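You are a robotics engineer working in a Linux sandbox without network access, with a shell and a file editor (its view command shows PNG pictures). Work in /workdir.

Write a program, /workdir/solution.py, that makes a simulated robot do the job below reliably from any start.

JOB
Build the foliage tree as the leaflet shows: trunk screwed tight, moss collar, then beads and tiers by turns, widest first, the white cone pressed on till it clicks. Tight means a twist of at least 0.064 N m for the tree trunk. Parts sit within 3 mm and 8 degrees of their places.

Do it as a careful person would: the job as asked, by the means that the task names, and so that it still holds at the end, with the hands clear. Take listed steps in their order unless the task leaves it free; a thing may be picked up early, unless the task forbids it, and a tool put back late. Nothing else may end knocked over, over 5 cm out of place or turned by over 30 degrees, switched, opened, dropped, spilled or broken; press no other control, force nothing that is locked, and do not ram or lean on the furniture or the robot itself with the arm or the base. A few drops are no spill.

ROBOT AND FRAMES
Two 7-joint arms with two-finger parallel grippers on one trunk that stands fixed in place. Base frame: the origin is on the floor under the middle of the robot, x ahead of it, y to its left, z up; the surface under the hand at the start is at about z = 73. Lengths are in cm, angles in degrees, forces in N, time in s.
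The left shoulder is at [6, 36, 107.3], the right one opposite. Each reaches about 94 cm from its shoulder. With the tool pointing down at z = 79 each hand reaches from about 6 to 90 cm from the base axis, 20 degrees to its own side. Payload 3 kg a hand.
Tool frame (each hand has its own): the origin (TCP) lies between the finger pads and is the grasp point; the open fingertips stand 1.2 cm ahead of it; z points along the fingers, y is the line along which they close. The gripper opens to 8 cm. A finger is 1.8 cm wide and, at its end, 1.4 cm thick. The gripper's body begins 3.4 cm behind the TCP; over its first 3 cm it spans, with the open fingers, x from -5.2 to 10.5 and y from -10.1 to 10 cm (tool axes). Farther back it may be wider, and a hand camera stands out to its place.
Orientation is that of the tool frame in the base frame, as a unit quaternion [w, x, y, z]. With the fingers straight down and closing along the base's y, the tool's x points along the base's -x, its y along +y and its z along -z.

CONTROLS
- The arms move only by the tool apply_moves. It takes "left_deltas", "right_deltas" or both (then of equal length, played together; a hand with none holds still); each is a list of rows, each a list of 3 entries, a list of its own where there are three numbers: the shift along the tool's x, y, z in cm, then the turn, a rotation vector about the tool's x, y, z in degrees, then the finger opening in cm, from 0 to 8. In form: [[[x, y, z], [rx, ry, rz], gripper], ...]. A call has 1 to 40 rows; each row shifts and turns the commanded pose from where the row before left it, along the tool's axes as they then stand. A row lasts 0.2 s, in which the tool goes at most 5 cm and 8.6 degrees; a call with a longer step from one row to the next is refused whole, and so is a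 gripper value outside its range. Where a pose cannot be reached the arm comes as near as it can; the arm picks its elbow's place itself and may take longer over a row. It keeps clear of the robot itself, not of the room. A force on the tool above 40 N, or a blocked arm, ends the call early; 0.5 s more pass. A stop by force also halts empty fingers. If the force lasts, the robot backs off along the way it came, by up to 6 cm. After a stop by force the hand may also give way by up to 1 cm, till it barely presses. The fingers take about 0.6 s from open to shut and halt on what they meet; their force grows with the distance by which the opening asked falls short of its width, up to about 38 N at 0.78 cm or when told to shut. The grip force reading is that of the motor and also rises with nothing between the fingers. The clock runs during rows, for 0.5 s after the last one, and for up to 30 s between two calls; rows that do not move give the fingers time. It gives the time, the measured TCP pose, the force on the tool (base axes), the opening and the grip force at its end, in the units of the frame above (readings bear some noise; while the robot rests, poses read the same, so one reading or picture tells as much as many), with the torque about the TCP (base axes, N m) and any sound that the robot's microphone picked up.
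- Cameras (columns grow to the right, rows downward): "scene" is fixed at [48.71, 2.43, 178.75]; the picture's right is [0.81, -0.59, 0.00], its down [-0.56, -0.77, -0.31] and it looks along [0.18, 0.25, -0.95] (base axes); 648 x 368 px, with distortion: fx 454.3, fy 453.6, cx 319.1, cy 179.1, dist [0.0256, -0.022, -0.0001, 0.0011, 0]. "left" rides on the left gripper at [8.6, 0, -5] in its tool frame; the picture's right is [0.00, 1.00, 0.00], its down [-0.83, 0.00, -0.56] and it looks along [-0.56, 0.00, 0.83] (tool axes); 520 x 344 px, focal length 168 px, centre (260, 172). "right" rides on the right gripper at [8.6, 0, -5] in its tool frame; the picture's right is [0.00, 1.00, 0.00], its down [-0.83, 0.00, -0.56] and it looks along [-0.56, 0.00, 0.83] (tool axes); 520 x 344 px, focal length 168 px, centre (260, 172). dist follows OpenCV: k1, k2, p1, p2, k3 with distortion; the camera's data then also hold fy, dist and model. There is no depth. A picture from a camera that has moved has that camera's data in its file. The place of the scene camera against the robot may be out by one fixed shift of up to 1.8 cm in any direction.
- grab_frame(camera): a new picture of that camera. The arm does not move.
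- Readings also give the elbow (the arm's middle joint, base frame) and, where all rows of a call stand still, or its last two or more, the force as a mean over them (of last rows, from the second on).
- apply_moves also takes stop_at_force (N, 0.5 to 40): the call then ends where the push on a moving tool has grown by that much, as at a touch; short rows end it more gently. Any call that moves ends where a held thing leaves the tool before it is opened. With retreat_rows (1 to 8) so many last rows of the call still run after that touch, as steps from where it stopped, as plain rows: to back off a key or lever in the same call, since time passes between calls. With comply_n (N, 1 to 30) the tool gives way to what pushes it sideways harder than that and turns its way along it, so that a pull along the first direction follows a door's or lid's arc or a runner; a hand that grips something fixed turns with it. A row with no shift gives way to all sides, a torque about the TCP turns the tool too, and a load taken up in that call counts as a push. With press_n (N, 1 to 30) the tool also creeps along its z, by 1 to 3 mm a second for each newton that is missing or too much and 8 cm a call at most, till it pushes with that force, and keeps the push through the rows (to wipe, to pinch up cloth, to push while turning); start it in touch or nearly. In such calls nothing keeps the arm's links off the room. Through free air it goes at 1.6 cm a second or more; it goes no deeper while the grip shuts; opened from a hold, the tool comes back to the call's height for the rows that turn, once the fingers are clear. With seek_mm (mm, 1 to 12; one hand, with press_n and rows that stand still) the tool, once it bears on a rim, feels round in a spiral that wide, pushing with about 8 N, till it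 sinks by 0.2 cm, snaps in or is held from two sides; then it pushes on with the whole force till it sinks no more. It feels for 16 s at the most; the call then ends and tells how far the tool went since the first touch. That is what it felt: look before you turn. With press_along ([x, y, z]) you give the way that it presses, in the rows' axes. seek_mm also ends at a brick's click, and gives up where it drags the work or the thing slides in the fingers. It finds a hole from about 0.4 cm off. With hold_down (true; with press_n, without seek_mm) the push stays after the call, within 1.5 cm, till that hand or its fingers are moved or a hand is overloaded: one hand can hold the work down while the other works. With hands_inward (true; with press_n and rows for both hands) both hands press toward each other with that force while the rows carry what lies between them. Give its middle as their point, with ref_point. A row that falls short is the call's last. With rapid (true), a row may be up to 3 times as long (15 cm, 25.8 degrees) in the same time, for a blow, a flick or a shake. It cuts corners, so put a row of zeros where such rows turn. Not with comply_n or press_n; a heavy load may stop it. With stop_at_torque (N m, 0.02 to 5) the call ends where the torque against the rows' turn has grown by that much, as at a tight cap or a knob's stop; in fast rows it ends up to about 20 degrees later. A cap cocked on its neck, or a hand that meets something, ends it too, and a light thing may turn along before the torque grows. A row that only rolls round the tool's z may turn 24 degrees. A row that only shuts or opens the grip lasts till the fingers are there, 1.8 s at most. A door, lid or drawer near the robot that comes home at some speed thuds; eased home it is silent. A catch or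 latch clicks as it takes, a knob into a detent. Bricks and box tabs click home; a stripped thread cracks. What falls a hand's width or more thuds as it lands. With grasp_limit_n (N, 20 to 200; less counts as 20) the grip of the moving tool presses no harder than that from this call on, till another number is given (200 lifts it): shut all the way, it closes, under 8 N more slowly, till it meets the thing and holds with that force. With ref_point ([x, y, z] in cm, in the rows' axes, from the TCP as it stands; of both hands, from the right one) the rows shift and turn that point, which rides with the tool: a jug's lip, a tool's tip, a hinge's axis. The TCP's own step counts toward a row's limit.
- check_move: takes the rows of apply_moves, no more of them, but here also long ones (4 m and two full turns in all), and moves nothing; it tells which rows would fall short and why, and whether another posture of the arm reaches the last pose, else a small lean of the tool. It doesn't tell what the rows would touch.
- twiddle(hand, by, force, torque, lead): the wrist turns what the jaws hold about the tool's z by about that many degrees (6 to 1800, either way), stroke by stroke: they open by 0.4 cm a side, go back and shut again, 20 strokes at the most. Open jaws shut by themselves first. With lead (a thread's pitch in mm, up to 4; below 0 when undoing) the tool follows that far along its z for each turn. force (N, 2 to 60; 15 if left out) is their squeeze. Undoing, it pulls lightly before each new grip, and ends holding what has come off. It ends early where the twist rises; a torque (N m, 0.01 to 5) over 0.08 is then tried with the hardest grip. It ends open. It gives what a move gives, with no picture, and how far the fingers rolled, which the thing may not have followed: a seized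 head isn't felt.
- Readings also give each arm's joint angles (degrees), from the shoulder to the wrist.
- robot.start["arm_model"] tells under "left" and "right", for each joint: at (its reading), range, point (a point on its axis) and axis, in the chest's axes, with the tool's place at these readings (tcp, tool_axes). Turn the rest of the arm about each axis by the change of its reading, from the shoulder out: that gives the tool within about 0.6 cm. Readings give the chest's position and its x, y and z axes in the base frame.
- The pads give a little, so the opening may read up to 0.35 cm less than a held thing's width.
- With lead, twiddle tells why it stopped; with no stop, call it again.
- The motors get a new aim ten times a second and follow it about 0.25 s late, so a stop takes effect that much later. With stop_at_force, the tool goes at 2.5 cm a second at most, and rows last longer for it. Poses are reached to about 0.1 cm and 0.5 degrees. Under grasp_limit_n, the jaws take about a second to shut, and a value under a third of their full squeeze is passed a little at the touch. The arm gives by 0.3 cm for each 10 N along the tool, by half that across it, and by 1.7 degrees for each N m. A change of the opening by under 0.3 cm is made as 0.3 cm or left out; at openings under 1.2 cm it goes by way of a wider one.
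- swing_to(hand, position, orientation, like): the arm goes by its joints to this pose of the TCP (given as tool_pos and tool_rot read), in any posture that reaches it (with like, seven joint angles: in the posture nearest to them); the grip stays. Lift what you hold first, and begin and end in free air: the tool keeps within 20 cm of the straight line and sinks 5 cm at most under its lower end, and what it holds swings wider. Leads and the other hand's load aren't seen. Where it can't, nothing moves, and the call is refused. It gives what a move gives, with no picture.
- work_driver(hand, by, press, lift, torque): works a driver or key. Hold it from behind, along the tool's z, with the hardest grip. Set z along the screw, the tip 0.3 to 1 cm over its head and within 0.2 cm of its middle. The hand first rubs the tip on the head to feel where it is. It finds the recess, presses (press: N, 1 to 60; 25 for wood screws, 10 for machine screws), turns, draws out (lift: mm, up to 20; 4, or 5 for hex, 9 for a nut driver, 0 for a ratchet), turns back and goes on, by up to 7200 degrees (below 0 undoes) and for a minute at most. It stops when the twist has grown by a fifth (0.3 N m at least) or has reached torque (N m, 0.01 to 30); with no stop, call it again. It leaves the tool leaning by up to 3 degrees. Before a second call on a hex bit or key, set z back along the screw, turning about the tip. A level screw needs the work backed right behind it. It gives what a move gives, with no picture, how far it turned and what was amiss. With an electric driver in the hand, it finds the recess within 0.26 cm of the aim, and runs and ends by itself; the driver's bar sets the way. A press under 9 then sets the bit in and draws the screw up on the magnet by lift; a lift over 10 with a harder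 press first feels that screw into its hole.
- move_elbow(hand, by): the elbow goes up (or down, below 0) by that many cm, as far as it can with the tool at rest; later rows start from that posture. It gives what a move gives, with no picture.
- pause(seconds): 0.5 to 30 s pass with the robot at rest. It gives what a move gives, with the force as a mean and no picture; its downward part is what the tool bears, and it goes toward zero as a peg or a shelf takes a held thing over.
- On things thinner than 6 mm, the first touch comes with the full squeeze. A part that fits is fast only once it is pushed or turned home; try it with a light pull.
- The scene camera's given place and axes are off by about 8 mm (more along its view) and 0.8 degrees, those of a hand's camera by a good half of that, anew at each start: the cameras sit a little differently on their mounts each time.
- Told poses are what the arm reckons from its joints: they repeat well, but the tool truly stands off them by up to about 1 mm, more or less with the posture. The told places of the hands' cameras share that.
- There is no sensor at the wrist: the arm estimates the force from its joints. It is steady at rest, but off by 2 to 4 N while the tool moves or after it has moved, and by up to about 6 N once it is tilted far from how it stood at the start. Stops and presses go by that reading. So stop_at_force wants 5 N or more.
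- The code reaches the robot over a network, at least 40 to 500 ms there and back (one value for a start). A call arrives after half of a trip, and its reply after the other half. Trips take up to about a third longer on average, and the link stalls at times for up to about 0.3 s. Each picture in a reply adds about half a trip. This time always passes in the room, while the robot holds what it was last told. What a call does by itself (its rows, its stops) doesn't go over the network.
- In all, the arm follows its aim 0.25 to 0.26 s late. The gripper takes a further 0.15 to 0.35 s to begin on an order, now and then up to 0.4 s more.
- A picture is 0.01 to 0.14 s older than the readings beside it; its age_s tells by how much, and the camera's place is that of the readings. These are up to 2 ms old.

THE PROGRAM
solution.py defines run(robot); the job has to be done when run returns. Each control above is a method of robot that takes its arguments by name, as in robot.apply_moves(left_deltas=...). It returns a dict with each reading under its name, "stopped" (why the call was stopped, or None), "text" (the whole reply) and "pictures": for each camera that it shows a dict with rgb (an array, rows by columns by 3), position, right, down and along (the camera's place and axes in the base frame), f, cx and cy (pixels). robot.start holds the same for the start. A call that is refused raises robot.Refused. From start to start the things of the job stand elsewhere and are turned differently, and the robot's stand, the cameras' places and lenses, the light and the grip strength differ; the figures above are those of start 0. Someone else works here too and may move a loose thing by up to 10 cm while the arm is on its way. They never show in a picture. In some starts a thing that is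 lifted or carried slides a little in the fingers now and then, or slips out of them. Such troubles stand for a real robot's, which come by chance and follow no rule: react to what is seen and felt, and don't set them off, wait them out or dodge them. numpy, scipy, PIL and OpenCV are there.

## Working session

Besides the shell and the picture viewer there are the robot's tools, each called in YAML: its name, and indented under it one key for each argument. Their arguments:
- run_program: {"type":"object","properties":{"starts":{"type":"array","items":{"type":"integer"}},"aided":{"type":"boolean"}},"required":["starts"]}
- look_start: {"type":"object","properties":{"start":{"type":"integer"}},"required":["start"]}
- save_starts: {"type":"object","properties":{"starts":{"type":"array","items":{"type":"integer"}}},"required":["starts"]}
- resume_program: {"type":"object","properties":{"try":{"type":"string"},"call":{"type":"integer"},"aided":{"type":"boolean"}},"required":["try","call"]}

Start 0 reads:
clock: 0.0
left_tool_pos: [52.44, 45.92, 111.08]
left_tool_rot: [0.0, 0.0, 1.0, 0.0]
left_force: [0.0, 0.0, 0.0]
left_moment: [0.0, 0.0, 0.0]
left_finger_gap: 8.02
left_grasp_force: 0.0
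left_joint angles: [-9.3, -14.2, -2.6, 128.3, -0.7, 65.8, -11.5]
left_elbow: [6.2, 36.39, 139.99]
right_tool_pos: [62.65, -12.42, 102.79]
right_tool_rot: [0.0, 0.0, 1.0, 0.0]
right_force: [0.0, 0.0, 0.0]
right_moment: [0.0, 0.0, 0.0]
right_finger_gap: 8.02
right_grasp_force: 0.0
right_joint angles: [18.9, 13.5, 3.9, 107.4, -1.0, 59.2, 23.3]
right_elbow: [20.4, -30.51, 136.11]
chest position: [0.02, -0.01, 107.29]
chest axes: [[1.0, 0.0, 0.0], [0.0, 1.0, 0.0], [0.0, 0.0, 1.0]]
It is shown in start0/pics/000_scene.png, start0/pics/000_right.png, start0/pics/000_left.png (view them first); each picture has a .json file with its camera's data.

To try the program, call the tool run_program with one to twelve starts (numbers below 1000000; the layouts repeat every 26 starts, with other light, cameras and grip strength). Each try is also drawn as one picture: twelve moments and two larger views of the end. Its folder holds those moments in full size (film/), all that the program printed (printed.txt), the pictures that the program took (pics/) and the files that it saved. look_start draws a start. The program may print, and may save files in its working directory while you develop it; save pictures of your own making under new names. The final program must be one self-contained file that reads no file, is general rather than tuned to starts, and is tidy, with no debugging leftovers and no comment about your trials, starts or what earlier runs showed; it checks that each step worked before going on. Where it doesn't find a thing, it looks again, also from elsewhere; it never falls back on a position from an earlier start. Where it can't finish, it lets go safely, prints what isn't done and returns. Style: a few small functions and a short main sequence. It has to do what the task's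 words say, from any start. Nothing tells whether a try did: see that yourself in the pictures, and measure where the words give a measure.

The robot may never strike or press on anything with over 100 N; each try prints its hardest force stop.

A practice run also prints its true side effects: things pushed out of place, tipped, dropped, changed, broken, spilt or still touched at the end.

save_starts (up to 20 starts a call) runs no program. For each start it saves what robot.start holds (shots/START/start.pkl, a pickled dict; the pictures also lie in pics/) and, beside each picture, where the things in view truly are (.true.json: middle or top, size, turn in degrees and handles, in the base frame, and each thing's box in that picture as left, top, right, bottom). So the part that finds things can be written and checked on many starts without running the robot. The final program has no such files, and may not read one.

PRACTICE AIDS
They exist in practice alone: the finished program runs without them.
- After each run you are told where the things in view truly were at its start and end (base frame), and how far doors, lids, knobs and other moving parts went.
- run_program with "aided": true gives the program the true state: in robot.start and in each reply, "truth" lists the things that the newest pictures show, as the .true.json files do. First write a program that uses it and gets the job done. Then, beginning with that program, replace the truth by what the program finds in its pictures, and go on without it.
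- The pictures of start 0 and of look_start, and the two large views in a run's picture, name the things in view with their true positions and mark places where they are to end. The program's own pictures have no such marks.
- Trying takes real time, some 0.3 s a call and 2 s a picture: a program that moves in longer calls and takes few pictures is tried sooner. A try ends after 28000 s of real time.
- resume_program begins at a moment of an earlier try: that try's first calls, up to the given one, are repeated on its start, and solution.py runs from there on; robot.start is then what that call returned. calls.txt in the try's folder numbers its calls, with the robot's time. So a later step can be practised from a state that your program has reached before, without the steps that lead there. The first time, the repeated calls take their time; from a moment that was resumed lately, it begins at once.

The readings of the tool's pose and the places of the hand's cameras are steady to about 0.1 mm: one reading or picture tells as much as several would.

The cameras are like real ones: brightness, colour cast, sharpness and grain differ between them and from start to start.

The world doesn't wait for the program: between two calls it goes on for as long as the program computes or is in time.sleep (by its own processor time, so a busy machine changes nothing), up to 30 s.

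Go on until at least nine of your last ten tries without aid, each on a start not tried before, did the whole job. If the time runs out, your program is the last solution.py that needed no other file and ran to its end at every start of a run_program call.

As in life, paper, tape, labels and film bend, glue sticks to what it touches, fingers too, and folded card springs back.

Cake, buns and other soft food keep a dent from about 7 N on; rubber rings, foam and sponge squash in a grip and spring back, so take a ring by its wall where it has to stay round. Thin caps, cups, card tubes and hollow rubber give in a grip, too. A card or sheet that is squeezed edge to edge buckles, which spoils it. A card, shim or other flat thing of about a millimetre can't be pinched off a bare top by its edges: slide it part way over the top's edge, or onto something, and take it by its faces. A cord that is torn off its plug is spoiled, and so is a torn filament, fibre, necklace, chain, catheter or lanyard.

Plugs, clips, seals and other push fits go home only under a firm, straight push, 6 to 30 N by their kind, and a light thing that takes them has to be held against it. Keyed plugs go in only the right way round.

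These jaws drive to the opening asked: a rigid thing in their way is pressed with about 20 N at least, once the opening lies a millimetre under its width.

```bash
cd /workdir; ls -laR . | head -50; cat start0/pics/*.json; nproc; free -g; python3 -V
```

```text
.:
total 16
drwxr-xr-x  4 agent agent 4096 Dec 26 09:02 .
drwxr-xr-x 22 root  root  4096 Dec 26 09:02 ..
drwxr-xr-x  2 agent agent 4096 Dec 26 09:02 pics
drwxr-xr-x  3 agent agent 4096 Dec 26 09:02 start0

./pics:
total 8
drwxr-xr-x 2 agent agent 4096 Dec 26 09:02 .
drwxr-xr-x 4 agent agent 4096 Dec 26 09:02 ..

./start0:
total 12
drwxr-xr-x 3 agent agent 4096 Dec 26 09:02 .
drwxr-xr-x 4 agent agent 4096 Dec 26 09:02 ..
drwxr-xr-x 2 agent agent 4096 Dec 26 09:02 pics

./start0/pics:
total 872
drwxr-xr-x 2 agent agent   4096 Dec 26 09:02 .
drwxr-xr-x 3 agent agent   4096 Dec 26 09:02 ..
-rw-r--r-- 1 agent agent    190 Jan  1  1970 000_left.json
-rw-r--r-- 1 agent agent 265676 Jan  1  1970 000_left.png
-rw-r--r-- 1 agent agent    192 Jan  1  1970 000_right.json
-rw-r--r-- 1 agent agent 245537 Jan  1  1970 000_right.png
-rw-r--r-- 1 agent agent    272 Jan  1  1970 000_scene.json
-rw-r--r-- 1 agent agent 356496 Jan  1  1970 000_scene.png
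{"position": [43.98, 46.04, 116.06], "right": [0.0, 1.0, 0.0001], "down": [0.8264, -0.0001, 0.5631], "along": [0.5631, 0.0001, -0.8264], "f": 167.9, "cx": 260.0, "cy": 172.0, "age_s": 0.111}{"position": [54.03, -12.54, 107.87], "right": [-0.0, 1.0, 0.0006], "down": [0.8274, -0.0003, 0.5616], "along": [0.5616, 0.0005, -0.8274], "f": 167.9, "cx": 260.0, "cy": 172.0, "age_s": 0.111}{"position": [48.71, 2.43, 178.75], "right": [0.8072, -0.5903, 0.0], "down": [-0.561, -0.7671, -0.3114], "along": [0.1838, 0.2513, -0.9503], "f": 454.3, "cx": 319.1, "cy": 179.1, "fy": 453.6, "dist": [0.0256, -0.022, -0.0001, 0.0011, 0], "model": "radial", "age_s": 0.111}2
               total        used        free      shared  buff/cache   available
Mem:               3           0           3           0           0           3
Swap:              0           0           0
Python 3.13.15
```

View /workdir/start0/pics/000_scene.png

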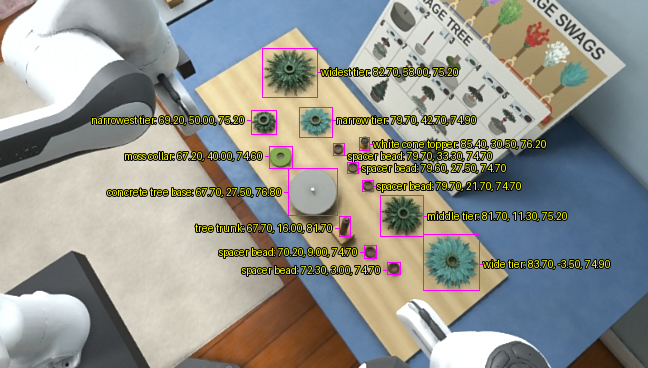

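View /workdir/start0/pics/000_right.png

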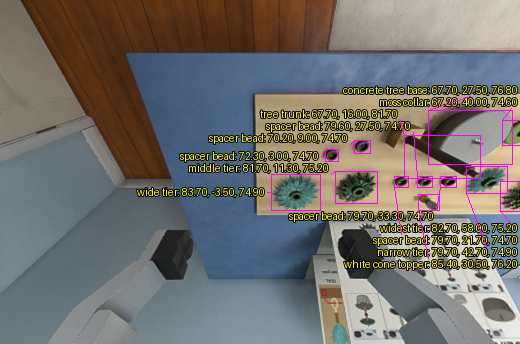

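View /workdir/start0/pics/000_left.png

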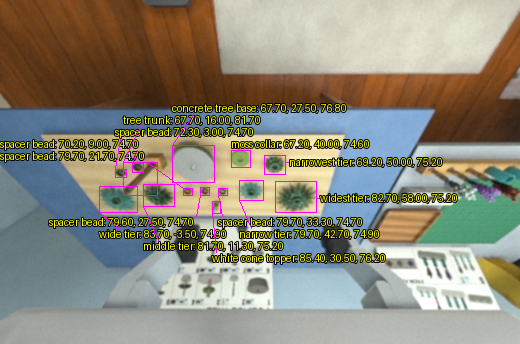

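save_starts:
  starts: [0,1,2,3,4,5,6,7,8,9,10,11,12]

```text
shots/0: start.pkl, pics/000_scene.true.json, pics/000_right.true.json, pics/000_left.true.json
shots/1: start.pkl, pics/000_scene.true.json, pics/000_right.true.json, pics/000_left.true.json
shots/2: start.pkl, pics/000_scene.true.json, pics/000_right.true.json, pics/000_left.true.json
shots/3: start.pkl, pics/000_scene.true.json, pics/000_right.true.json, pics/000_left.true.json
shots/4: start.pkl, pics/000_scene.true.json, pics/000_right.true.json, pics/000_left.true.json
shots/5: start.pkl, pics/000_scene.true.json, pics/000_right.true.json, pics/000_left.true.json
shots/6: start.pkl, pics/000_scene.true.json, pics/000_right.true.json, pics/000_left.true.json
shots/7: start.pkl, pics/000_scene.true.json, pics/000_right.true.json, pics/000_left.true.json
shots/8: start.pkl, pics/000_scene.true.json, pics/000_right.true.json, pics/000_left.true.json
shots/9: start.pkl, pics/000_scene.true.json, pics/000_right.true.json, pics/000_left.true.json
shots/10: start.pkl, pics/000_scene.true.json, pics/000_right.true.json, pics/000_left.true.json
shots/11: start.pkl, pics/000_scene.true.json, pics/000_right.true.json, pics/000_left.true.json
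shots/12: start.pkl, pics/000_scene.true.json, pics/000_right.true.json, pics/000_left.true.json
```

look_start:
  start: 1

```text
clock: 0.0
left_tool_pos: [43.49, 34.8, 110.09]
left_tool_rot: [0.0, 0.0, 1.0, 0.0]
left_force: [0.0, 0.0, 0.0]
left_moment: [0.0, 0.0, 0.0]
left_finger_gap: 7.99
left_grasp_force: 0.1
left_joint angles: [1.8, -32.1, 0.0, 145.5, 0.0, 66.7, 1.8]
left_elbow: [-3.8, 36.31, 138.39]
right_tool_pos: [48.42, -2.99, 105.12]
right_tool_rot: [0.0, 0.0, 1.0, 0.0]
right_force: [0.0, 0.0, 0.0]
right_moment: [0.0, 0.0, 0.0]
right_finger_gap: 7.99
right_grasp_force: 0.0
right_joint angles: [29.5, -0.6, 8.4, 122.3, 0.1, 58.2, 37.8]
right_elbow: [12.2, -31.1, 139.02]
chest position: [0.01, -0.01, 107.31]
chest axes: [[1.0, 0.0, 0.0], [0.0, 1.0, 0.0], [0.0, 0.0, 1.0]]
pictures: runs/002_start1/pics/000_scene.png, runs/002_start1/pics/000_right.png, runs/002_start1/pics/000_left.png
```

```bash
cd /workdir; cat shots/0/pics/000_scene.true.json; echo; python3 -c "
import pickle
d=pickle.load(open('shots/0/start.pkl','rb'))
for k,v in d.items():
    if k=='pictures':
        for c,p in v.items(): print(c,{a:(b.shape if hasattr(b,'shape') and b.ndim>1 else b) for a,b in p.items()})
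    else: print(k,repr(v))
"; pip list 2>/dev/null
```

```text
{"time_s": 0.0, "things": [{"name": "moss collar", "centre": [67.2, 40.0, 74.6], "size": [5.4, 5.4, 1.0], "yaw": -90.0, "tilt": 0, "foot_top_z": [74.1, 75.1], "box": [269, 146, 292, 168]}, {"name": "spacer bead", "centre": [79.7, 33.3, 74.7], "size": [2.6, 2.6, 1.2], "yaw": -90.0, "tilt": 0, "foot_top_z": [74.1, 75.3], "box": [333, 143, 344, 155]}, {"name": "widest tier", "centre": [82.7, 58.0, 75.2], "size": [15.0, 15.0, 2.3], "yaw": -90.0, "tilt": 0, "foot_top_z": [74.1, 76.4], "box": [262, 48, 317, 97]}, {"name": "spacer bead", "centre": [79.6, 27.5, 74.7], "size": [2.6, 2.6, 1.2], "yaw": -90.0, "tilt": 0, "foot_top_z": [74.1, 75.3], "box": [347, 162, 358, 173]}, {"name": "wide tier", "centre": [83.7, -3.5, 74.9], "size": [12.8, 12.8, 1.7], "yaw": -90.0, "tilt": 0, "foot_top_z": [74.1, 75.8], "box": [423, 234, 479, 290]}, {"name": "spacer bead", "centre": [79.7, 21.7, 74.7], "size": [2.6, 2.6, 1.2], "yaw": -90.0, "tilt": 0, "foot_top_z": [74.1, 75.3], "box": [362, 180, 373, 191]}, {"name": "middle tier", "centre": [81.7, 11.3, 75.2], "size": [10.6, 10.6, 2.3], "yaw": -90.0, "tilt": 0, "foot_top_z": [74.1, 76.4], "box": [380, 195, 423, 236]}, {"name": "spacer bead", "centre": [70.2, 9.0, 74.7], "size": [2.6, 2.6, 1.2], "yaw": -90.0, "tilt": 0, "foot_top_z": [74.1, 75.3], "box": [364, 245, 376, 258]}, {"name": "narrow tier", "centre": [79.7, 42.7, 74.9], "size": [8.6, 8.6, 1.7], "yaw": -90.0, "tilt": 0, "foot_top_z": [74.1, 75.8], "box": [299, 107, 332, 137]}, {"name": "spacer bead", "centre": [72.3, 3.0, 74.7], "size": [2.6, 2.6, 1.2], "yaw": -90.0, "tilt": 0, "foot_top_z": [74.1, 75.3], "box": [387, 262, 400, 274]}, {"name": "narrowest tier", "centre": [69.2, 50.0, 75.2], "size": [6.6, 6.6, 2.2], "yaw": -90.0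, "tilt": 0, "foot_top_z": [74.1, 76.3], "box": [251, 110, 276, 134]}, {"name": "tree trunk", "centre": [67.7, 16.0, 81.7], "size": [1.6, 1.6, 15.2], "yaw": -90.0, "tilt": 0, "foot_top_z": [74.1, 89.2], "box": [339, 216, 350, 236]}, {"name": "white cone topper", "centre": [85.4, 30.5, 76.2], "size": [2.1, 2.1, 4.2], "yaw": -90.0, "tilt": 0, "foot_top_z": [74.1, 78.3], "box": [359, 137, 369, 150]}, {"name": "concrete tree base", "centre": [67.7, 27.5, 76.8], "size": [11.2, 11.2, 5.4], "yaw": -90.0, "tilt": 0, "foot_top_z": [74.1, 79.5], "box": [288, 168, 337, 215]}]}
stopped None
text 'clock: 0.0\nleft_tool_pos: [52.44, 45.92, 111.08]\nleft_tool_rot: [0.0, 0.0, 1.0, 0.0]\nleft_force: [0.0, 0.0, 0.0]\nleft_moment: [0.0, 0.0, 0.0]\nleft_finger_gap: 8.02\nleft_grasp_force: 0.0\nleft_joint angles: [-9.3, -14.2, -2.6, 128.3, -0.7, 65.8, -11.5]\nleft_elbow: [6.2, 36.39, 139.99]\nright_tool_pos: [62.65, -12.42, 102.79]\nright_tool_rot: [0.0, 0.0, 1.0, 0.0]\nright_force: [0.0, 0.0, 0.0]\nright_moment: [0.0, 0.0, 0.0]\nright_finger_gap: 8.02\nright_grasp_force: 0.0\nright_joint angles: [18.9, 13.5, 3.9, 107.4, -1.0, 59.2, 23.3]\nright_elbow: [20.4, -30.51, 136.11]\nchest position: [0.02, -0.01, 107.29]\nchest axes: [[1.0, 0.0, 0.0], [0.0, 1.0, 0.0], [0.0, 0.0, 1.0]]'
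clock 0.0
left_tool_pos [52.44, 45.92, 111.08]
left_tool_rot [0.0, 0.0, 1.0, 0.0]
left_force [0.0, 0.0, 0.0]
left_moment [0.0, 0.0, 0.0]
left_finger_gap 8.02
left_grasp_force 0.0
left_joint angles [-9.3, -14.2, -2.6, 128.3, -0.7, 65.8, -11.5]
left_elbow [6.2, 36.39, 139.99]
right_tool_pos [62.65, -12.42, 102.79]
right_tool_rot [0.0, 0.0, 1.0, 0.0]
right_force [0.0, 0.0, 0.0]
right_moment [0.0, 0.0, 0.0]
right_finger_gap 8.02
right_grasp_force 0.0
right_joint angles [18.9, 13.5, 3.9, 107.4, -1.0, 59.2, 23.3]
right_elbow [20.4, -30.51, 136.11]
chest position [0.02, -0.01, 107.29]
chest axes [[1.0, 0.0, 0.0], [0.0, 1.0, 0.0], [0.0, 0.0, 1.0]]
scene {'position': array([ 48.71,   2.43, 178.75]), 'right': array([ 0.8072, -0.5903,  0.    ]), 'down': array([-0.561 , -0.7671, -0.3114]), 'along': array([ 0.1838,  0.2513, -0.9503]), 'f': 454.3, 'cx': 319.1, 'cy': 179.1, 'fy': 453.6, 'dist': array([ 0.0256, -0.022 , -0.0001,  0.0011,  0.    ]), 'model': 'radial', 'age_s': 0.111, 'rgb': (368, 648, 3)}
right {'position': array([ 54.03, -12.54, 107.87]), 'right': array([-0.e+00,  1.e+00,  6.e-04]), 'down': array([ 8.274e-01, -3.000e-04,  5.616e-01]), 'along': array([ 5.616e-01,  5.000e-04, -8.274e-01]), 'f': 167.9, 'cx': 260.0, 'cy': 172.0, 'age_s': 0.111, 'rgb': (344, 520, 3)}
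left {'position': array([ 43.98,  46.04, 116.06]), 'right': array([0.e+00, 1.e+00, 1.e-04]), 'down': array([ 8.264e-01, -1.000e-04,  5.631e-01]), 'along': array([ 5.631e-01,  1.000e-04, -8.264e-01]), 'f': 167.9, 'cx': 260.0, 'cy': 172.0, 'age_s': 0.111, 'rgb': (344, 520, 3)}
arm_model {'left': {'at': [-9.25, -14.23, -2.6, 128.35, -0.7, 65.82, -11.5], 'range': [[-164.0, 164.0], [-99.0, 99.0], [-164.0, 164.0], [6.0, 174.0], [-164.0, 164.0], [-33.0, 179.0], [-209.0, 119.0]], 'point': [[6.0, 36.0, 0.0], [6.0, 36.0, 0.0], [-1.67, 34.75, 30.63], [6.16, 36.4, 32.66], [43.78, 44.15, 24.49], [43.78, 44.15, 24.49], [52.42, 45.91, 13.79]], 'axis': [[0.0, 0.0, -1.0], [-0.1608, 0.987, 0.0], [0.2426, 0.0395, -0.9693], [-0.204, 0.9789, -0.0111], [-0.8943, -0.1817, 0.4088], [-0.1991, 0.98, 0.0001], [-0.0008, -0.0002, 1.0]], 'slides': [False, False, False, False, False, False, False], 'tcp': [52.43, 45.91, 3.79], 'tool_axes': [[-1.0, 0.0003, -0.0008], [0.0003, 1.0, 0.0002], [0.0008, 0.0002, -1.0]]}, 'right': {'at': [18.94, 13.53, 3.91, 107.36, -1.02, 59.18, 23.28], 'range': [[-164.0, 164.0], [-99.0, 99.0], [-164.0, 164.0], [6.0, 174.0], [-164.0, 164.0], [-33.0, 179.0], [-209.0, 119.0]], 'point': [[6.0, -36.0, 0.0], [6.0, -36.0, 0.0], [12.99, -33.6, 30.72], [20.38, -30.47, 28.8], [54.6, -15.91, 16.18], [54.6, -15.91, 16.18], [62.68, -12.43, 5.48]], 'axis': [[0.0, 0.0, 1.0], [-0.3246, 0.9458, 0.0], [0.2213, 0.076, 0.9722], [-0.3865, 0.9221, 0.0159], [0.7885, 0.3394, -0.5129], [-0.395, 0.9187, 0.0006], [-0.0008, 0.0003, -1.0]], 'slides': [False, False, False, False, False, False, False], 'tcp': [62.67, -12.42, -4.52], 'tool_axes': [[-1.0, 0.0002, 0.0008], [0.0002, 1.0, 0.0003], [-0.0008, 0.0003, -1.0]]}}
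```

View /workdir/runs/002_start1/pics/000_scene.png

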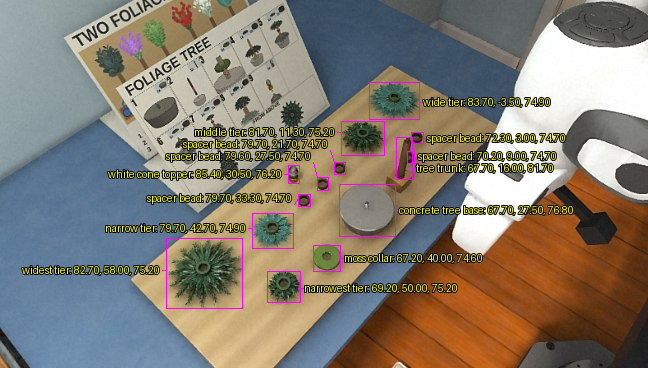

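save_starts:
  starts: [13,14,15,16,17,18,19,20,21,22,23,24,25]

```text
shots/13: start.pkl, pics/000_scene.true.json, pics/000_right.true.json, pics/000_left.true.json
shots/14: start.pkl, pics/000_scene.true.json, pics/000_right.true.json, pics/000_left.true.json
shots/15: start.pkl, pics/000_scene.true.json, pics/000_right.true.json, pics/000_left.true.json
shots/16: start.pkl, pics/000_scene.true.json, pics/000_right.true.json, pics/000_left.true.json
shots/17: start.pkl, pics/000_scene.true.json, pics/000_right.true.json, pics/000_left.true.json
shots/18: start.pkl, pics/000_scene.true.json, pics/000_right.true.json, pics/000_left.true.json
shots/19: start.pkl, pics/000_scene.true.json, pics/000_right.true.json, pics/000_left.true.json
shots/20: start.pkl, pics/000_scene.true.json, pics/000_right.true.json, pics/000_left.true.json
shots/21: start.pkl, pics/000_scene.true.json, pics/000_right.true.json, pics/000_left.true.json
shots/22: start.pkl, pics/000_scene.true.json, pics/000_right.true.json, pics/000_left.true.json
shots/23: start.pkl, pics/000_scene.true.json, pics/000_right.true.json, pics/000_left.true.json
shots/24: start.pkl, pics/000_scene.true.json, pics/000_right.true.json, pics/000_left.true.json
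shots/25: start.pkl, pics/000_scene.true.json, pics/000_right.true.json, pics/000_left.true.json
```

```bash
cd /workdir; python3 -c "
import pickle,json,numpy as np
np.set_printoptions(precision=2,suppress=True,linewidth=200)
for s in range(26):
    d=pickle.load(open(f'shots/{s}/start.pkl','rb'))
    th={}
    for c in ['scene','left','right']:
        for t in json.load(open(f'shots/{s}/pics/000_{c}.true.json'))['things']:
            th[(t['name'],tuple(t['centre']))]=t
    print(s,'L',d['left_tool_pos'],'R',d['right_tool_pos'],'chest',d['chest position'],d['chest axes'][0],'cam',d['pictures']['scene']['position'],d['pictures']['scene']['f'],d['pictures']['scene']['rgb'].shape, d['pictures']['left']['f'],d['pictures']['left']['rgb'].shape)
    print('    ',' '.join(f'{k[0][:7]}({k[1][0]:.0f},{k[1][1]:.0f},{k[1][2]:.1f})' for k in sorted(th)), len(th), th[sorted(th)[0]]['yaw'])
"
python3 -c "
from PIL import Image
import numpy as np
for k in range(3):
    ims=[Image.open(f'/workdir/shots/{s}/pics/000_scene.png').resize((648,368)) for s in range(9*k,min(26,9*k+9))]
    W=Image.new('RGB',(648*3,368*3))
    for i,im in enumerate(ims): W.paste(im,((i%3)*648,(i//3)*368))
    W.save(f'/workdir/pics/m{k}.png')
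"
```

```text
0 L [52.44, 45.92, 111.08] R [62.65, -12.42, 102.79] chest [0.02, -0.01, 107.29] [1.0, 0.0, 0.0] cam [ 48.71   2.43 178.75] 454.3 (368, 648, 3) 167.9 (344, 520, 3)
     concret(68,28,76.8) middle (82,11,75.2) moss co(67,40,74.6) narrow (80,43,74.9) narrowe(69,50,75.2) spacer (70,9,74.7) spacer (72,3,74.7) spacer (80,28,74.7) spacer (80,22,74.7) spacer (80,33,74.7) tree tr(68,16,81.7) white c(85,30,76.2) wide ti(84,-4,74.9) widest (83,58,75.2) 14 -90.0
1 L [43.49, 34.8, 110.09] R [48.42, -2.99, 105.12] chest [0.01, -0.01, 107.31] [1.0, 0.0, 0.0] cam [ 38.88  74.56 164.17] 502.2 (368, 648, 3) 167.9 (344, 520, 3)
     concret(68,28,76.8) middle (82,11,75.2) moss co(67,40,74.6) narrow (80,43,74.9) narrowe(69,50,75.2) spacer (70,9,74.7) spacer (72,3,74.7) spacer (80,28,74.7) spacer (80,22,74.7) spacer (80,33,74.7) tree tr(68,16,81.7) white c(85,30,76.2) wide ti(84,-4,74.9) widest (83,58,75.2) 14 -90.0
2 L [39.04, 38.39, 109.87] R [48.33, -4.11, 102.11] chest [-0.01, -0.01, 107.29] [1.0, 0.0, 0.0] cam [ 50.28  41.67 181.43] 478.3 (368, 648, 3) 167.9 (344, 520, 3)
     middle (82,11,75.2) moss co(67,40,74.6) narrow (80,43,74.9) narrowe(69,50,75.2) spacer (70,9,74.7) spacer (72,3,74.7) spacer (80,28,74.7) spacer (80,22,74.7) spacer (80,33,74.7) tree tr(68,16,81.7) white c(85,30,76.2) wide ti(84,-4,74.9) widest (83,58,75.2) 13 -90.0
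3 L [48.9, 37.29, 104.09] R [62.02, -12.32, 108.49] chest [-0.0, 0.0, 107.3] [1.0, 0.0, 0.0] cam [ 39.54  16.88 179.03] 502.2 (368, 648, 3) 167.9 (344, 520, 3)
     concret(68,28,76.8) middle (82,11,75.2) moss co(67,40,74.6) narrow (80,43,74.9) narrowe(69,50,75.2) spacer (70,9,74.7) spacer (72,3,74.7) spacer (80,28,74.7) spacer (80,22,74.7) spacer (80,33,74.7) tree bo(76,28,75.0) tree tr(68,16,81.7) white c(85,30,76.2) wide ti(84,-4,74.9) widest (83,58,75.2) 15 -90.0
4 L [45.13, 37.12, 108.81] R [58.55, -0.74, 103.31] chest [-0.01, 0.0, 107.31] [1.0, 0.0, 0.0] cam [ 31.63 105.77 183.57] 502.2 (368, 648, 3) 167.9 (344, 520, 3)
     concret(68,28,76.8) middle (82,11,75.2) moss co(67,40,74.6) narrow (80,43,74.9) narrowe(69,50,75.2) spacer (70,9,74.7) spacer (72,3,74.7) spacer (80,28,74.7) spacer (80,22,74.7) spacer (80,33,74.7) tree bo(76,28,75.0) tree tr(68,16,81.7) white c(85,30,76.2) wide ti(84,-4,74.9) widest (83,58,75.2) 15 -90.0
5 L [52.98, 36.18, 108.1] R [62.54, -4.31, 112.36] chest [0.01, -0.0, 107.31] [1.0, 0.0, 0.0] cam [ 33.69  96.46 139.38] 502.2 (368, 648, 3) 167.9 (344, 520, 3)
     concret(68,28,76.8) middle (82,11,75.2) moss co(67,40,74.6) narrow (80,43,74.9) narrowe(69,50,75.2) spacer (70,9,74.7) spacer (72,3,74.7) spacer (80,28,74.7) spacer (80,22,74.7) spacer (80,33,74.7) tree bo(76,28,75.0) tree tr(68,16,81.7) white c(85,30,76.2) wide ti(84,-4,74.9) widest (83,58,75.2) 15 -90.0
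6 L [39.16, 37.9, 105.49] R [40.65, -5.76, 105.23] chest [-0.0, 0.02, 107.29] [1.0, 0.0, 0.0] cam [ 47.13  37.03 181.37] 502.2 (368, 648, 3) 167.9 (344, 520, 3)
     concret(68,28,76.8) middle (82,11,75.2) moss co(67,40,74.6) narrow (80,43,74.9) narrowe(69,50,75.2) spacer (70,9,74.7) spacer (72,3,74.7) spacer (80,28,74.7) spacer (80,22,74.7) spacer (80,33,74.7) tree tr(68,16,81.7) white c(85,30,76.2) wide ti(84,-4,74.9) widest (83,58,75.2) 14 -90.0
7 L [48.72, 43.88, 108.42] R [54.48, -1.85, 106.24] chest [0.02, 0.02, 107.3] [1.0, 0.0, 0.0] cam [ 49.37  37.08 180.76] 502.2 (368, 648, 3) 167.9 (344, 520, 3)
     concret(68,28,76.8) middle (82,11,75.2) moss co(67,40,74.6) narrow (80,43,74.9) narrowe(69,50,75.2) spacer (70,9,74.7) spacer (72,3,74.7) spacer (80,28,74.7) spacer (80,22,74.7) spacer (80,33,74.7) tree tr(68,16,81.7) white c(85,30,76.2) wide ti(84,-4,74.9) widest (83,58,75.2) 14 -90.0
8 L [46.32, 40.38, 109.7] R [67.13, -11.11, 105.54] chest [0.03, -0.0, 107.29] [1.0, 0.0, 0.0] cam [ 46.47  31.89 180.96] 502.2 (368, 648, 3) 167.9 (344, 520, 3)
     concret(68,28,76.8) middle (82,11,75.2) moss co(67,40,74.6) narrow (80,43,74.9) narrowe(69,50,75.2) spacer (70,9,74.7) spacer (72,3,74.7) spacer (80,28,74.7) spacer (80,22,74.7) spacer (80,33,74.7) tree tr(68,16,81.7) white c(85,30,76.2) wide ti(84,-4,74.9) widest (83,58,75.2) 14 -90.0
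9 L [47.86, 33.12, 112.06] R [57.75, -7.55, 111.55] chest [0.01, -0.01, 107.3] [1.0, 0.0, 0.0] cam [ 50.36  55.88 176.84] 502.2 (368, 648, 3) 167.9 (344, 520, 3)
     concret(68,28,76.8) middle (82,11,75.2) moss co(67,40,74.6) narrow (80,43,74.9) narrowe(69,50,75.2) spacer (70,9,74.7) spacer (72,3,74.7) spacer (80,28,74.7) spacer (80,22,74.7) spacer (80,33,74.7) tree tr(68,16,81.7) white c(85,30,76.2) wide ti(84,-4,74.9) widest (83,58,75.2) 14 -90.0
10 L [55.12, 41.06, 109.56] R [40.66, -5.87, 106.35] chest [0.01, -0.01, 107.3] [1.0, 0.0, 0.0] cam [ 49.23  11.15 180.18] 459.6 (368, 648, 3) 167.9 (344, 520, 3)
     concret(68,28,76.8) middle (82,11,75.2) moss co(67,40,74.6) narrow (80,43,74.9) narrowe(69,50,75.2) spacer (70,9,74.7) spacer (72,3,74.7) spacer (80,28,74.7) spacer (80,22,74.7) spacer (80,33,74.7) tree bo(76,28,75.0) tree tr(68,16,81.7) white c(85,30,76.2) wide ti(84,-4,74.9) widest (83,58,75.2) 15 -90.0
11 L [42.48, 36.08, 108.37] R [40.69, -5.84, 105.56] chest [-0.0, -0.0, 107.31] [1.0, 0.0, 0.0] cam [ 48.19  19.67 181.17] 502.2 (368, 648, 3) 167.9 (344, 520, 3)
     concret(68,28,76.8) middle (82,11,75.2) moss co(67,40,74.6) narrow (80,43,74.9) narrowe(69,50,75.2) spacer (70,9,74.7) spacer (72,3,74.7) spacer (80,28,74.7) spacer (80,22,74.7) spacer (80,33,74.7) tree tr(68,16,81.7) white c(85,30,76.2) wide ti(84,-4,74.9) widest (83,58,75.2) 14 -90.0
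12 L [48.61, 46.51, 103.64] R [55.64, -1.56, 108.09] chest [0.01, -0.0, 107.31] [1.0, 0.0, 0.0] cam [ 43.67  30.57 179.78] 502.2 (368, 648, 3) 167.9 (344, 520, 3)
     concret(68,28,76.8) middle (82,11,75.2) moss co(67,40,74.6) narrow (80,43,74.9) narrowe(69,50,75.2) spacer (70,9,74.7) spacer (72,3,74.7) spacer (80,28,74.7) spacer (80,22,74.7) spacer (80,33,74.7) tree tr(68,16,81.7) white c(85,30,76.2) wide ti(84,-4,74.9) widest (83,58,75.2) 14 -90.0
13 L [47.23, 34.91, 107.0] R [40.84, -4.3, 105.32] chest [0.01, 0.0, 107.28] [1.0, 0.0, 0.0] cam [ 45.35  33.86 180.59] 502.2 (368, 648, 3) 167.9 (344, 520, 3)
     concret(68,28,76.8) middle (82,11,75.2) moss co(67,40,74.6) narrow (80,43,74.9) narrowe(69,50,75.2) spacer (70,9,74.7) spacer (72,3,74.7) spacer (80,28,74.7) spacer (80,22,74.7) spacer (80,33,74.7) tree bo(76,28,75.0) tree tr(68,16,81.7) white c(85,30,76.2) wide ti(84,-4,74.9) widest (83,58,75.2) 15 -90.0
14 L [48.91, 41.1, 103.89] R [62.07, -0.99, 108.41] chest [0.0, -0.0, 107.31] [1.0, 0.0, 0.0] cam [ 45.02  35.21 179.89] 502.2 (368, 648, 3) 167.9 (344, 520, 3)
     concret(68,28,76.8) middle (82,11,75.2) moss co(67,40,74.6) narrow (80,43,74.9) narrowe(69,50,75.2) spacer (70,9,74.7) spacer (72,3,74.7) spacer (80,28,74.7) spacer (80,22,74.7) spacer (80,33,74.7) tree bo(76,28,75.0) tree tr(68,16,81.7) white c(85,30,76.2) wide ti(84,-4,74.9) widest (83,58,75.2) 15 -90.0
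15 L [42.62, 33.59, 104.65] R [48.02, -7.0, 102.72] chest [0.0, 0.0, 107.31] [1.0, 0.0, 0.0] cam [ 49.86   6.92 178.84] 445.7 (368, 648, 3) 167.9 (344, 520, 3)
     concret(68,28,76.8) middle (82,11,75.2) moss co(67,40,74.6) narrow (80,43,74.9) narrowe(69,50,75.2) spacer (70,9,74.7) spacer (72,3,74.7) spacer (80,28,74.7) spacer (80,22,74.7) spacer (80,33,74.7) tree tr(68,16,81.7) white c(85,30,76.2) wide ti(84,-4,74.9) widest (83,58,75.2) 14 -90.0
16 L [40.06, 37.43, 107.81] R [40.86, -3.69, 107.4] chest [-0.01, 0.01, 107.29] [1.0, 0.0, 0.0] cam [ 49.05  18.27 181.4 ] 498.6 (368, 648, 3) 167.9 (344, 520, 3)
     concret(68,28,76.8) middle (82,11,75.2) moss co(67,40,74.6) narrow (80,43,74.9) narrowe(69,50,75.2) spacer (70,9,74.7) spacer (72,3,74.7) spacer (80,28,74.7) spacer (80,22,74.7) spacer (80,33,74.7) tree tr(68,16,81.7) white c(85,30,76.2) wide ti(84,-4,74.9) widest (83,58,75.2) 14 -90.0
17 L [53.46, 41.85, 106.98] R [61.52, -11.64, 110.68] chest [-0.02, 0.0, 107.3] [1.0, 0.0, 0.0] cam [ 50.84   7.62 180.13] 441.5 (368, 648, 3) 167.9 (344, 520, 3)
     concret(68,28,76.8) middle (82,11,75.2) moss co(67,40,74.6) narrow (80,43,74.9) narrowe(69,50,75.2) spacer (70,9,74.7) spacer (72,3,74.7) spacer (80,28,74.7) spacer (80,22,74.7) spacer (80,33,74.7) tree bo(76,28,75.0) tree tr(68,16,81.7) white c(85,30,76.2) wide ti(84,-4,74.9) widest (83,58,75.2) 15 -90.0
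18 L [45.6, 32.81, 110.42] R [48.51, -0.07, 112.24] chest [0.01, -0.01, 107.29] [1.0, 0.0, 0.0] cam [ 48.65  39.13 180.36] 502.2 (368, 648, 3) 167.9 (344, 520, 3)
     concret(68,28,76.8) middle (82,11,75.2) moss co(67,40,74.6) narrow (80,43,74.9) narrowe(69,50,75.2) spacer (70,9,74.7) spacer (72,3,74.7) spacer (80,28,74.7) spacer (80,22,74.7) spacer (80,33,74.7) tree tr(68,16,81.7) white c(85,30,76.2) wide ti(84,-4,74.9) widest (83,58,75.2) 14 -90.0
19 L [50.19, 34.31, 111.11] R [47.87, -7.69, 102.84] chest [-0.0, -0.02, 107.32] [1.0, 0.0, 0.0] cam [ 48.49  25.65 181.03] 502.2 (368, 648, 3) 167.9 (344, 520, 3)
     concret(68,28,76.8) middle (82,11,75.2) moss co(67,40,74.6) narrow (80,43,74.9) narrowe(69,50,75.2) spacer (70,9,74.7) spacer (72,3,74.7) spacer (80,28,74.7) spacer (80,22,74.7) spacer (80,33,74.7) tree tr(68,16,81.7) white c(85,30,76.2) wide ti(84,-4,74.9) widest (83,58,75.2) 14 -90.0
20 L [48.94, 45.29, 104.51] R [40.81, -4.48, 104.62] chest [0.0, -0.01, 107.29] [1.0, 0.0, 0.0] cam [ 38.82  21.66 178.65] 502.2 (368, 648, 3) 167.9 (344, 520, 3)
     concret(68,28,76.8) middle (82,11,75.2) moss co(67,40,74.6) narrow (80,43,74.9) narrowe(69,50,75.2) spacer (70,9,74.7) spacer (72,3,74.7) spacer (80,28,74.7) spacer (80,22,74.7) spacer (80,33,74.7) tree bo(76,28,75.0) tree tr(68,16,81.7) white c(85,30,76.2) wide ti(84,-4,74.9) widest (83,58,75.2) 15 -90.0
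21 L [54.2, 42.25, 106.26] R [47.98, -7.49, 103.52] chest [0.02, -0.0, 107.3] [1.0, 0.0, 0.0] cam [ 35.09  -0.09 210.48] 502.2 (368, 648, 3) 167.9 (344, 520, 3)
     concret(68,28,76.8) middle (82,11,75.2) moss co(67,40,74.6) narrow (80,43,74.9) narrowe(69,50,75.2) spacer (70,9,74.7) spacer (72,3,74.7) spacer (80,28,74.7) spacer (80,22,74.7) spacer (80,33,74.7) tree bo(76,28,75.0) tree tr(68,16,81.7) white c(85,30,76.2) wide ti(84,-4,74.9) widest (83,58,75.2) 15 -90.0
22 L [47.26, 34.83, 111.76] R [40.59, -6.23, 107.11] chest [-0.01, 0.01, 107.28] [1.0, 0.0, 0.0] cam [ 50.38  58.09 176.64] 502.2 (368, 648, 3) 167.9 (344, 520, 3)
     concret(68,28,76.8) middle (82,11,75.2) moss co(67,40,74.6) narrow (80,43,74.9) narrowe(69,50,75.2) spacer (70,9,74.7) spacer (72,3,74.7) spacer (80,28,74.7) spacer (80,22,74.7) spacer (80,33,74.7) tree tr(68,16,81.7) white c(85,30,76.2) wide ti(84,-4,74.9) widest (83,58,75.2) 14 -90.0
23 L [46.38, 40.18, 105.94] R [40.83, -4.28, 107.63] chest [0.0, 0.01, 107.31] [1.0, 0.0, 0.0] cam [ 45.14  35.01 180.45] 502.2 (368, 648, 3) 167.9 (344, 520, 3)
     concret(68,28,76.8) middle (82,11,75.2) moss co(67,40,74.6) narrow (80,43,74.9) narrowe(69,50,75.2) spacer (70,9,74.7) spacer (72,3,74.7) spacer (80,28,74.7) spacer (80,22,74.7) spacer (80,33,74.7) tree tr(68,16,81.7) white c(85,30,76.2) wide ti(84,-4,74.9) widest (83,58,75.2) 14 -90.0
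24 L [46.19, 32.09, 104.48] R [40.91, -3.44, 108.08] chest [0.0, -0.0, 107.31] [1.0, 0.0, 0.0] cam [ 49.35  50.93 178.58] 502.2 (368, 648, 3) 167.9 (344, 520, 3)
     concret(68,28,76.8) middle (82,11,75.2) moss co(67,40,74.6) narrow (80,43,74.9) narrowe(69,50,75.2) spacer (70,9,74.7) spacer (72,3,74.7) spacer (80,28,74.7) spacer (80,22,74.7) spacer (80,33,74.7) tree bo(76,28,75.0) tree tr(68,16,81.7) white c(85,30,76.2) wide ti(84,-4,74.9) widest (83,58,75.2) 15 -90.0
25 L [48.29, 41.57, 104.27] R [40.93, -3.25, 107.53] chest [0.01, 0.0, 107.3] [1.0, 0.0, 0.0] cam [ 51.15  11.58 180.55] 454.5 (368, 648, 3) 167.9 (344, 520, 3)
     concret(68,28,76.8) middle (82,11,75.2) moss co(67,40,74.6) narrow (80,43,74.9) narrowe(69,50,75.2) spacer (70,9,74.7) spacer (72,3,74.7) spacer (80,28,74.7) spacer (80,22,74.7) spacer (80,33,74.7) tree bo(76,28,75.0) tree tr(68,16,81.7) white c(85,30,76.2) wide ti(84,-4,74.9) widest (83,58,75.2) 15 -90.0
```

View /workdir/pics/m0.png

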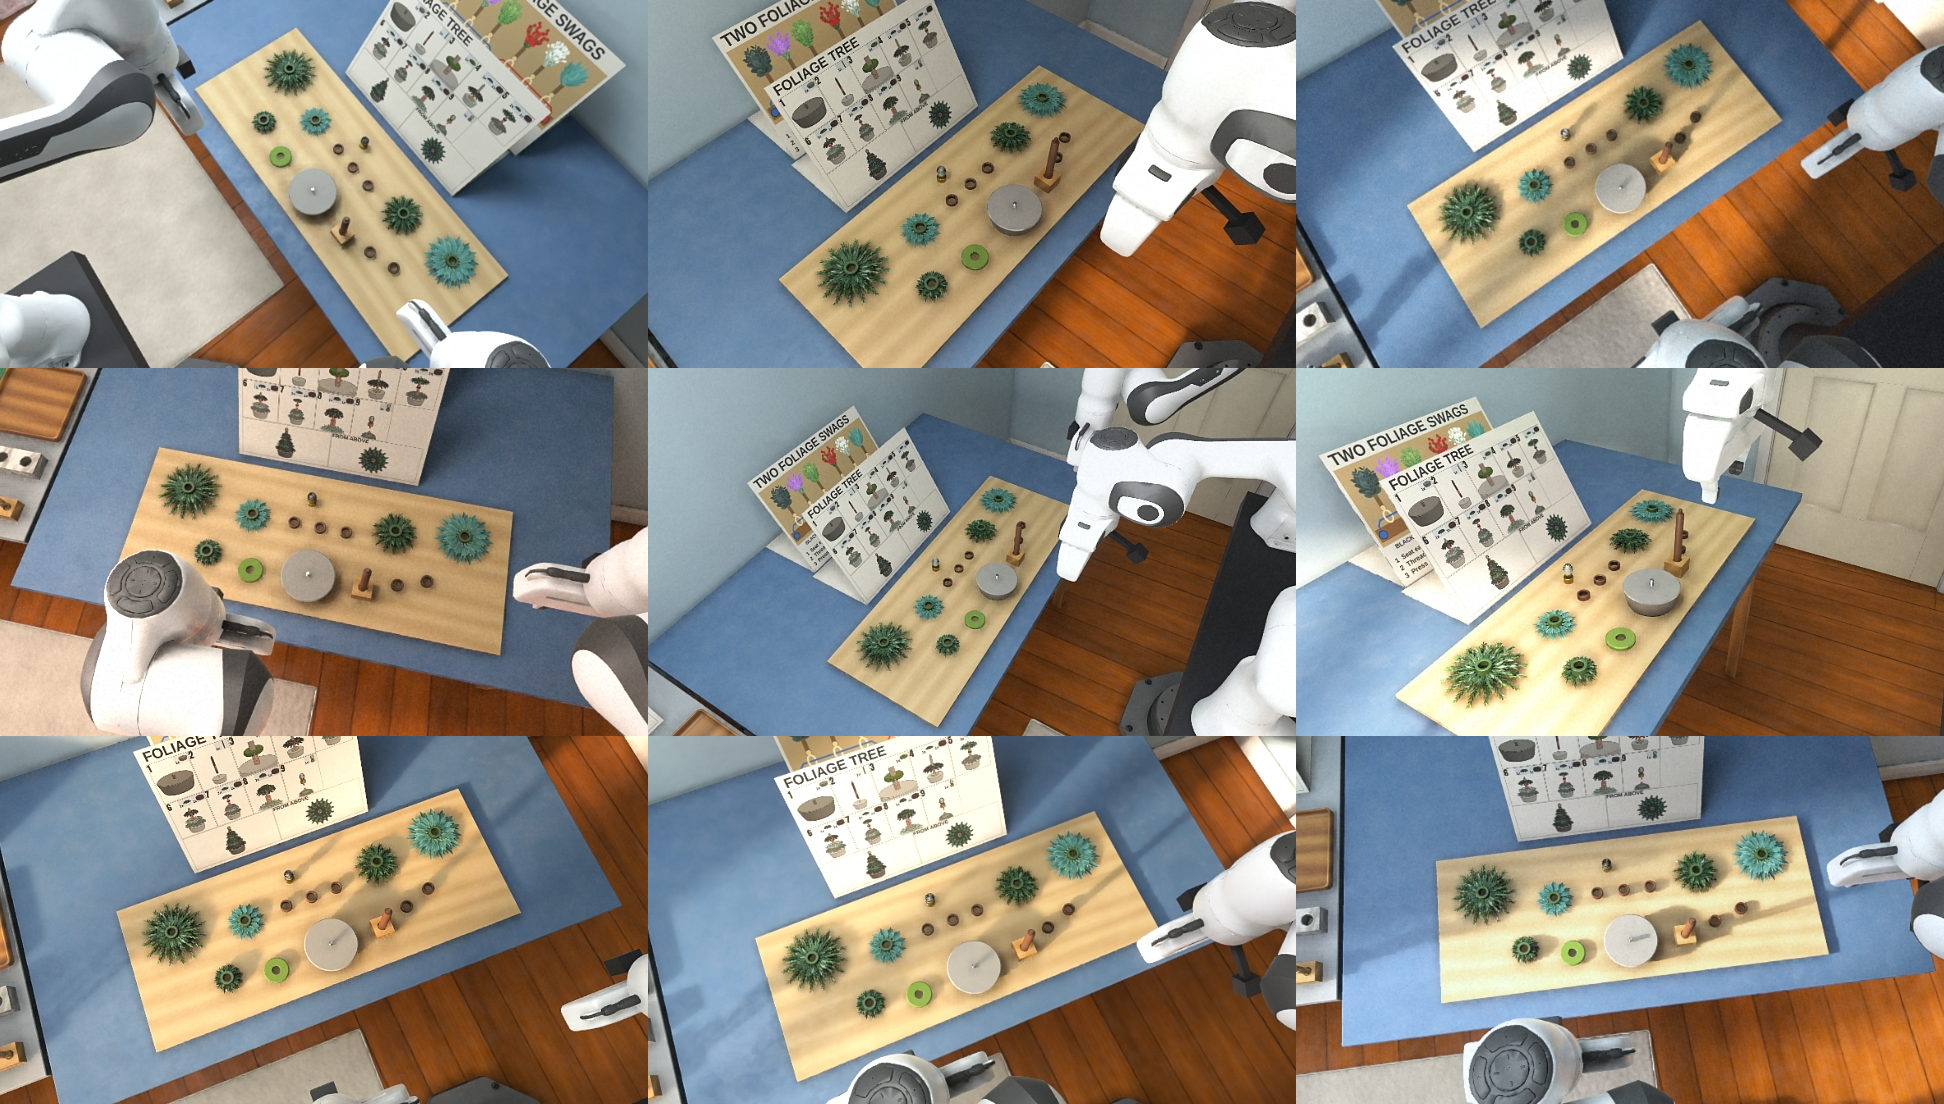

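```bash
cd /workdir; python3 -c "
import pickle,json,numpy as np
from collections import Counter
C=Counter()
for s in range(26):
    th={}
    for c in ['scene','left','right']:
        for t in json.load(open(f'shots/{s}/pics/000_{c}.true.json'))['things']:
            t=dict(t);t.pop('box',None)
            th[json.dumps(t)]=1
    C.update(th.keys())
for k,v in sorted(C.items()): print(v,k)
"
python3 -c "
from PIL import Image
import numpy as np
im=Image.open('/workdir/shots/5/pics/000_scene.png').crop((10,20,310,260)).resize((1500,1200),Image.LANCZOS); im.save('/workdir/pics/leaf.png')
"
```

```text
25 {"name": "concrete tree base", "centre": [67.7, 27.5, 76.8], "size": [11.2, 11.2, 5.4], "yaw": -90.0, "tilt": 0, "foot_top_z": [74.1, 79.5]}
26 {"name": "middle tier", "centre": [81.7, 11.3, 75.2], "size": [10.6, 10.6, 2.3], "yaw": -90.0, "tilt": 0, "foot_top_z": [74.1, 76.4]}
26 {"name": "moss collar", "centre": [67.2, 40.0, 74.6], "size": [5.4, 5.4, 1.0], "yaw": -90.0, "tilt": 0, "foot_top_z": [74.1, 75.1]}
26 {"name": "narrow tier", "centre": [79.7, 42.7, 74.9], "size": [8.6, 8.6, 1.7], "yaw": -90.0, "tilt": 0, "foot_top_z": [74.1, 75.8]}
26 {"name": "narrowest tier", "centre": [69.2, 50.0, 75.2], "size": [6.6, 6.6, 2.2], "yaw": -90.0, "tilt": 0, "foot_top_z": [74.1, 76.3]}
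26 {"name": "spacer bead", "centre": [70.2, 9.0, 74.7], "size": [2.6, 2.6, 1.2], "yaw": -90.0, "tilt": 0, "foot_top_z": [74.1, 75.3]}
26 {"name": "spacer bead", "centre": [72.3, 3.0, 74.7], "size": [2.6, 2.6, 1.2], "yaw": -90.0, "tilt": 0, "foot_top_z": [74.1, 75.3]}
26 {"name": "spacer bead", "centre": [79.6, 27.5, 74.7], "size": [2.6, 2.6, 1.2], "yaw": -90.0, "tilt": 0, "foot_top_z": [74.1, 75.3]}
26 {"name": "spacer bead", "centre": [79.7, 21.7, 74.7], "size": [2.6, 2.6, 1.2], "yaw": -90.0, "tilt": 0, "foot_top_z": [74.1, 75.3]}
26 {"name": "spacer bead", "centre": [79.7, 33.3, 74.7], "size": [2.6, 2.6, 1.2], "yaw": -90.0, "tilt": 0, "foot_top_z": [74.1, 75.3]}
11 {"name": "tree board", "centre": [76.2, 27.5, 75.0], "size": [82.0, 32.0, 4.1], "yaw": -90.0, "tilt": 0, "foot_top_z": [73.0, 77.1]}
26 {"name": "tree trunk", "centre": [67.7, 16.0, 81.7], "size": [1.6, 1.6, 15.2], "yaw": -90.0, "tilt": 0, "foot_top_z": [74.1, 89.2]}
26 {"name": "white cone topper", "centre": [85.4, 30.5, 76.2], "size": [2.1, 2.1, 4.2], "yaw": -90.0, "tilt": 0, "foot_top_z": [74.1, 78.3]}
26 {"name": "wide tier", "centre": [83.7, -3.5, 74.9], "size": [12.8, 12.8, 1.7], "yaw": -90.0, "tilt": 0, "foot_top_z": [74.1, 75.8]}
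26 {"name": "widest tier", "centre": [82.7, 58.0, 75.2], "size": [15.0, 15.0, 2.3], "yaw": -90.0, "tilt": 0, "foot_top_z": [74.1, 76.4]}
```

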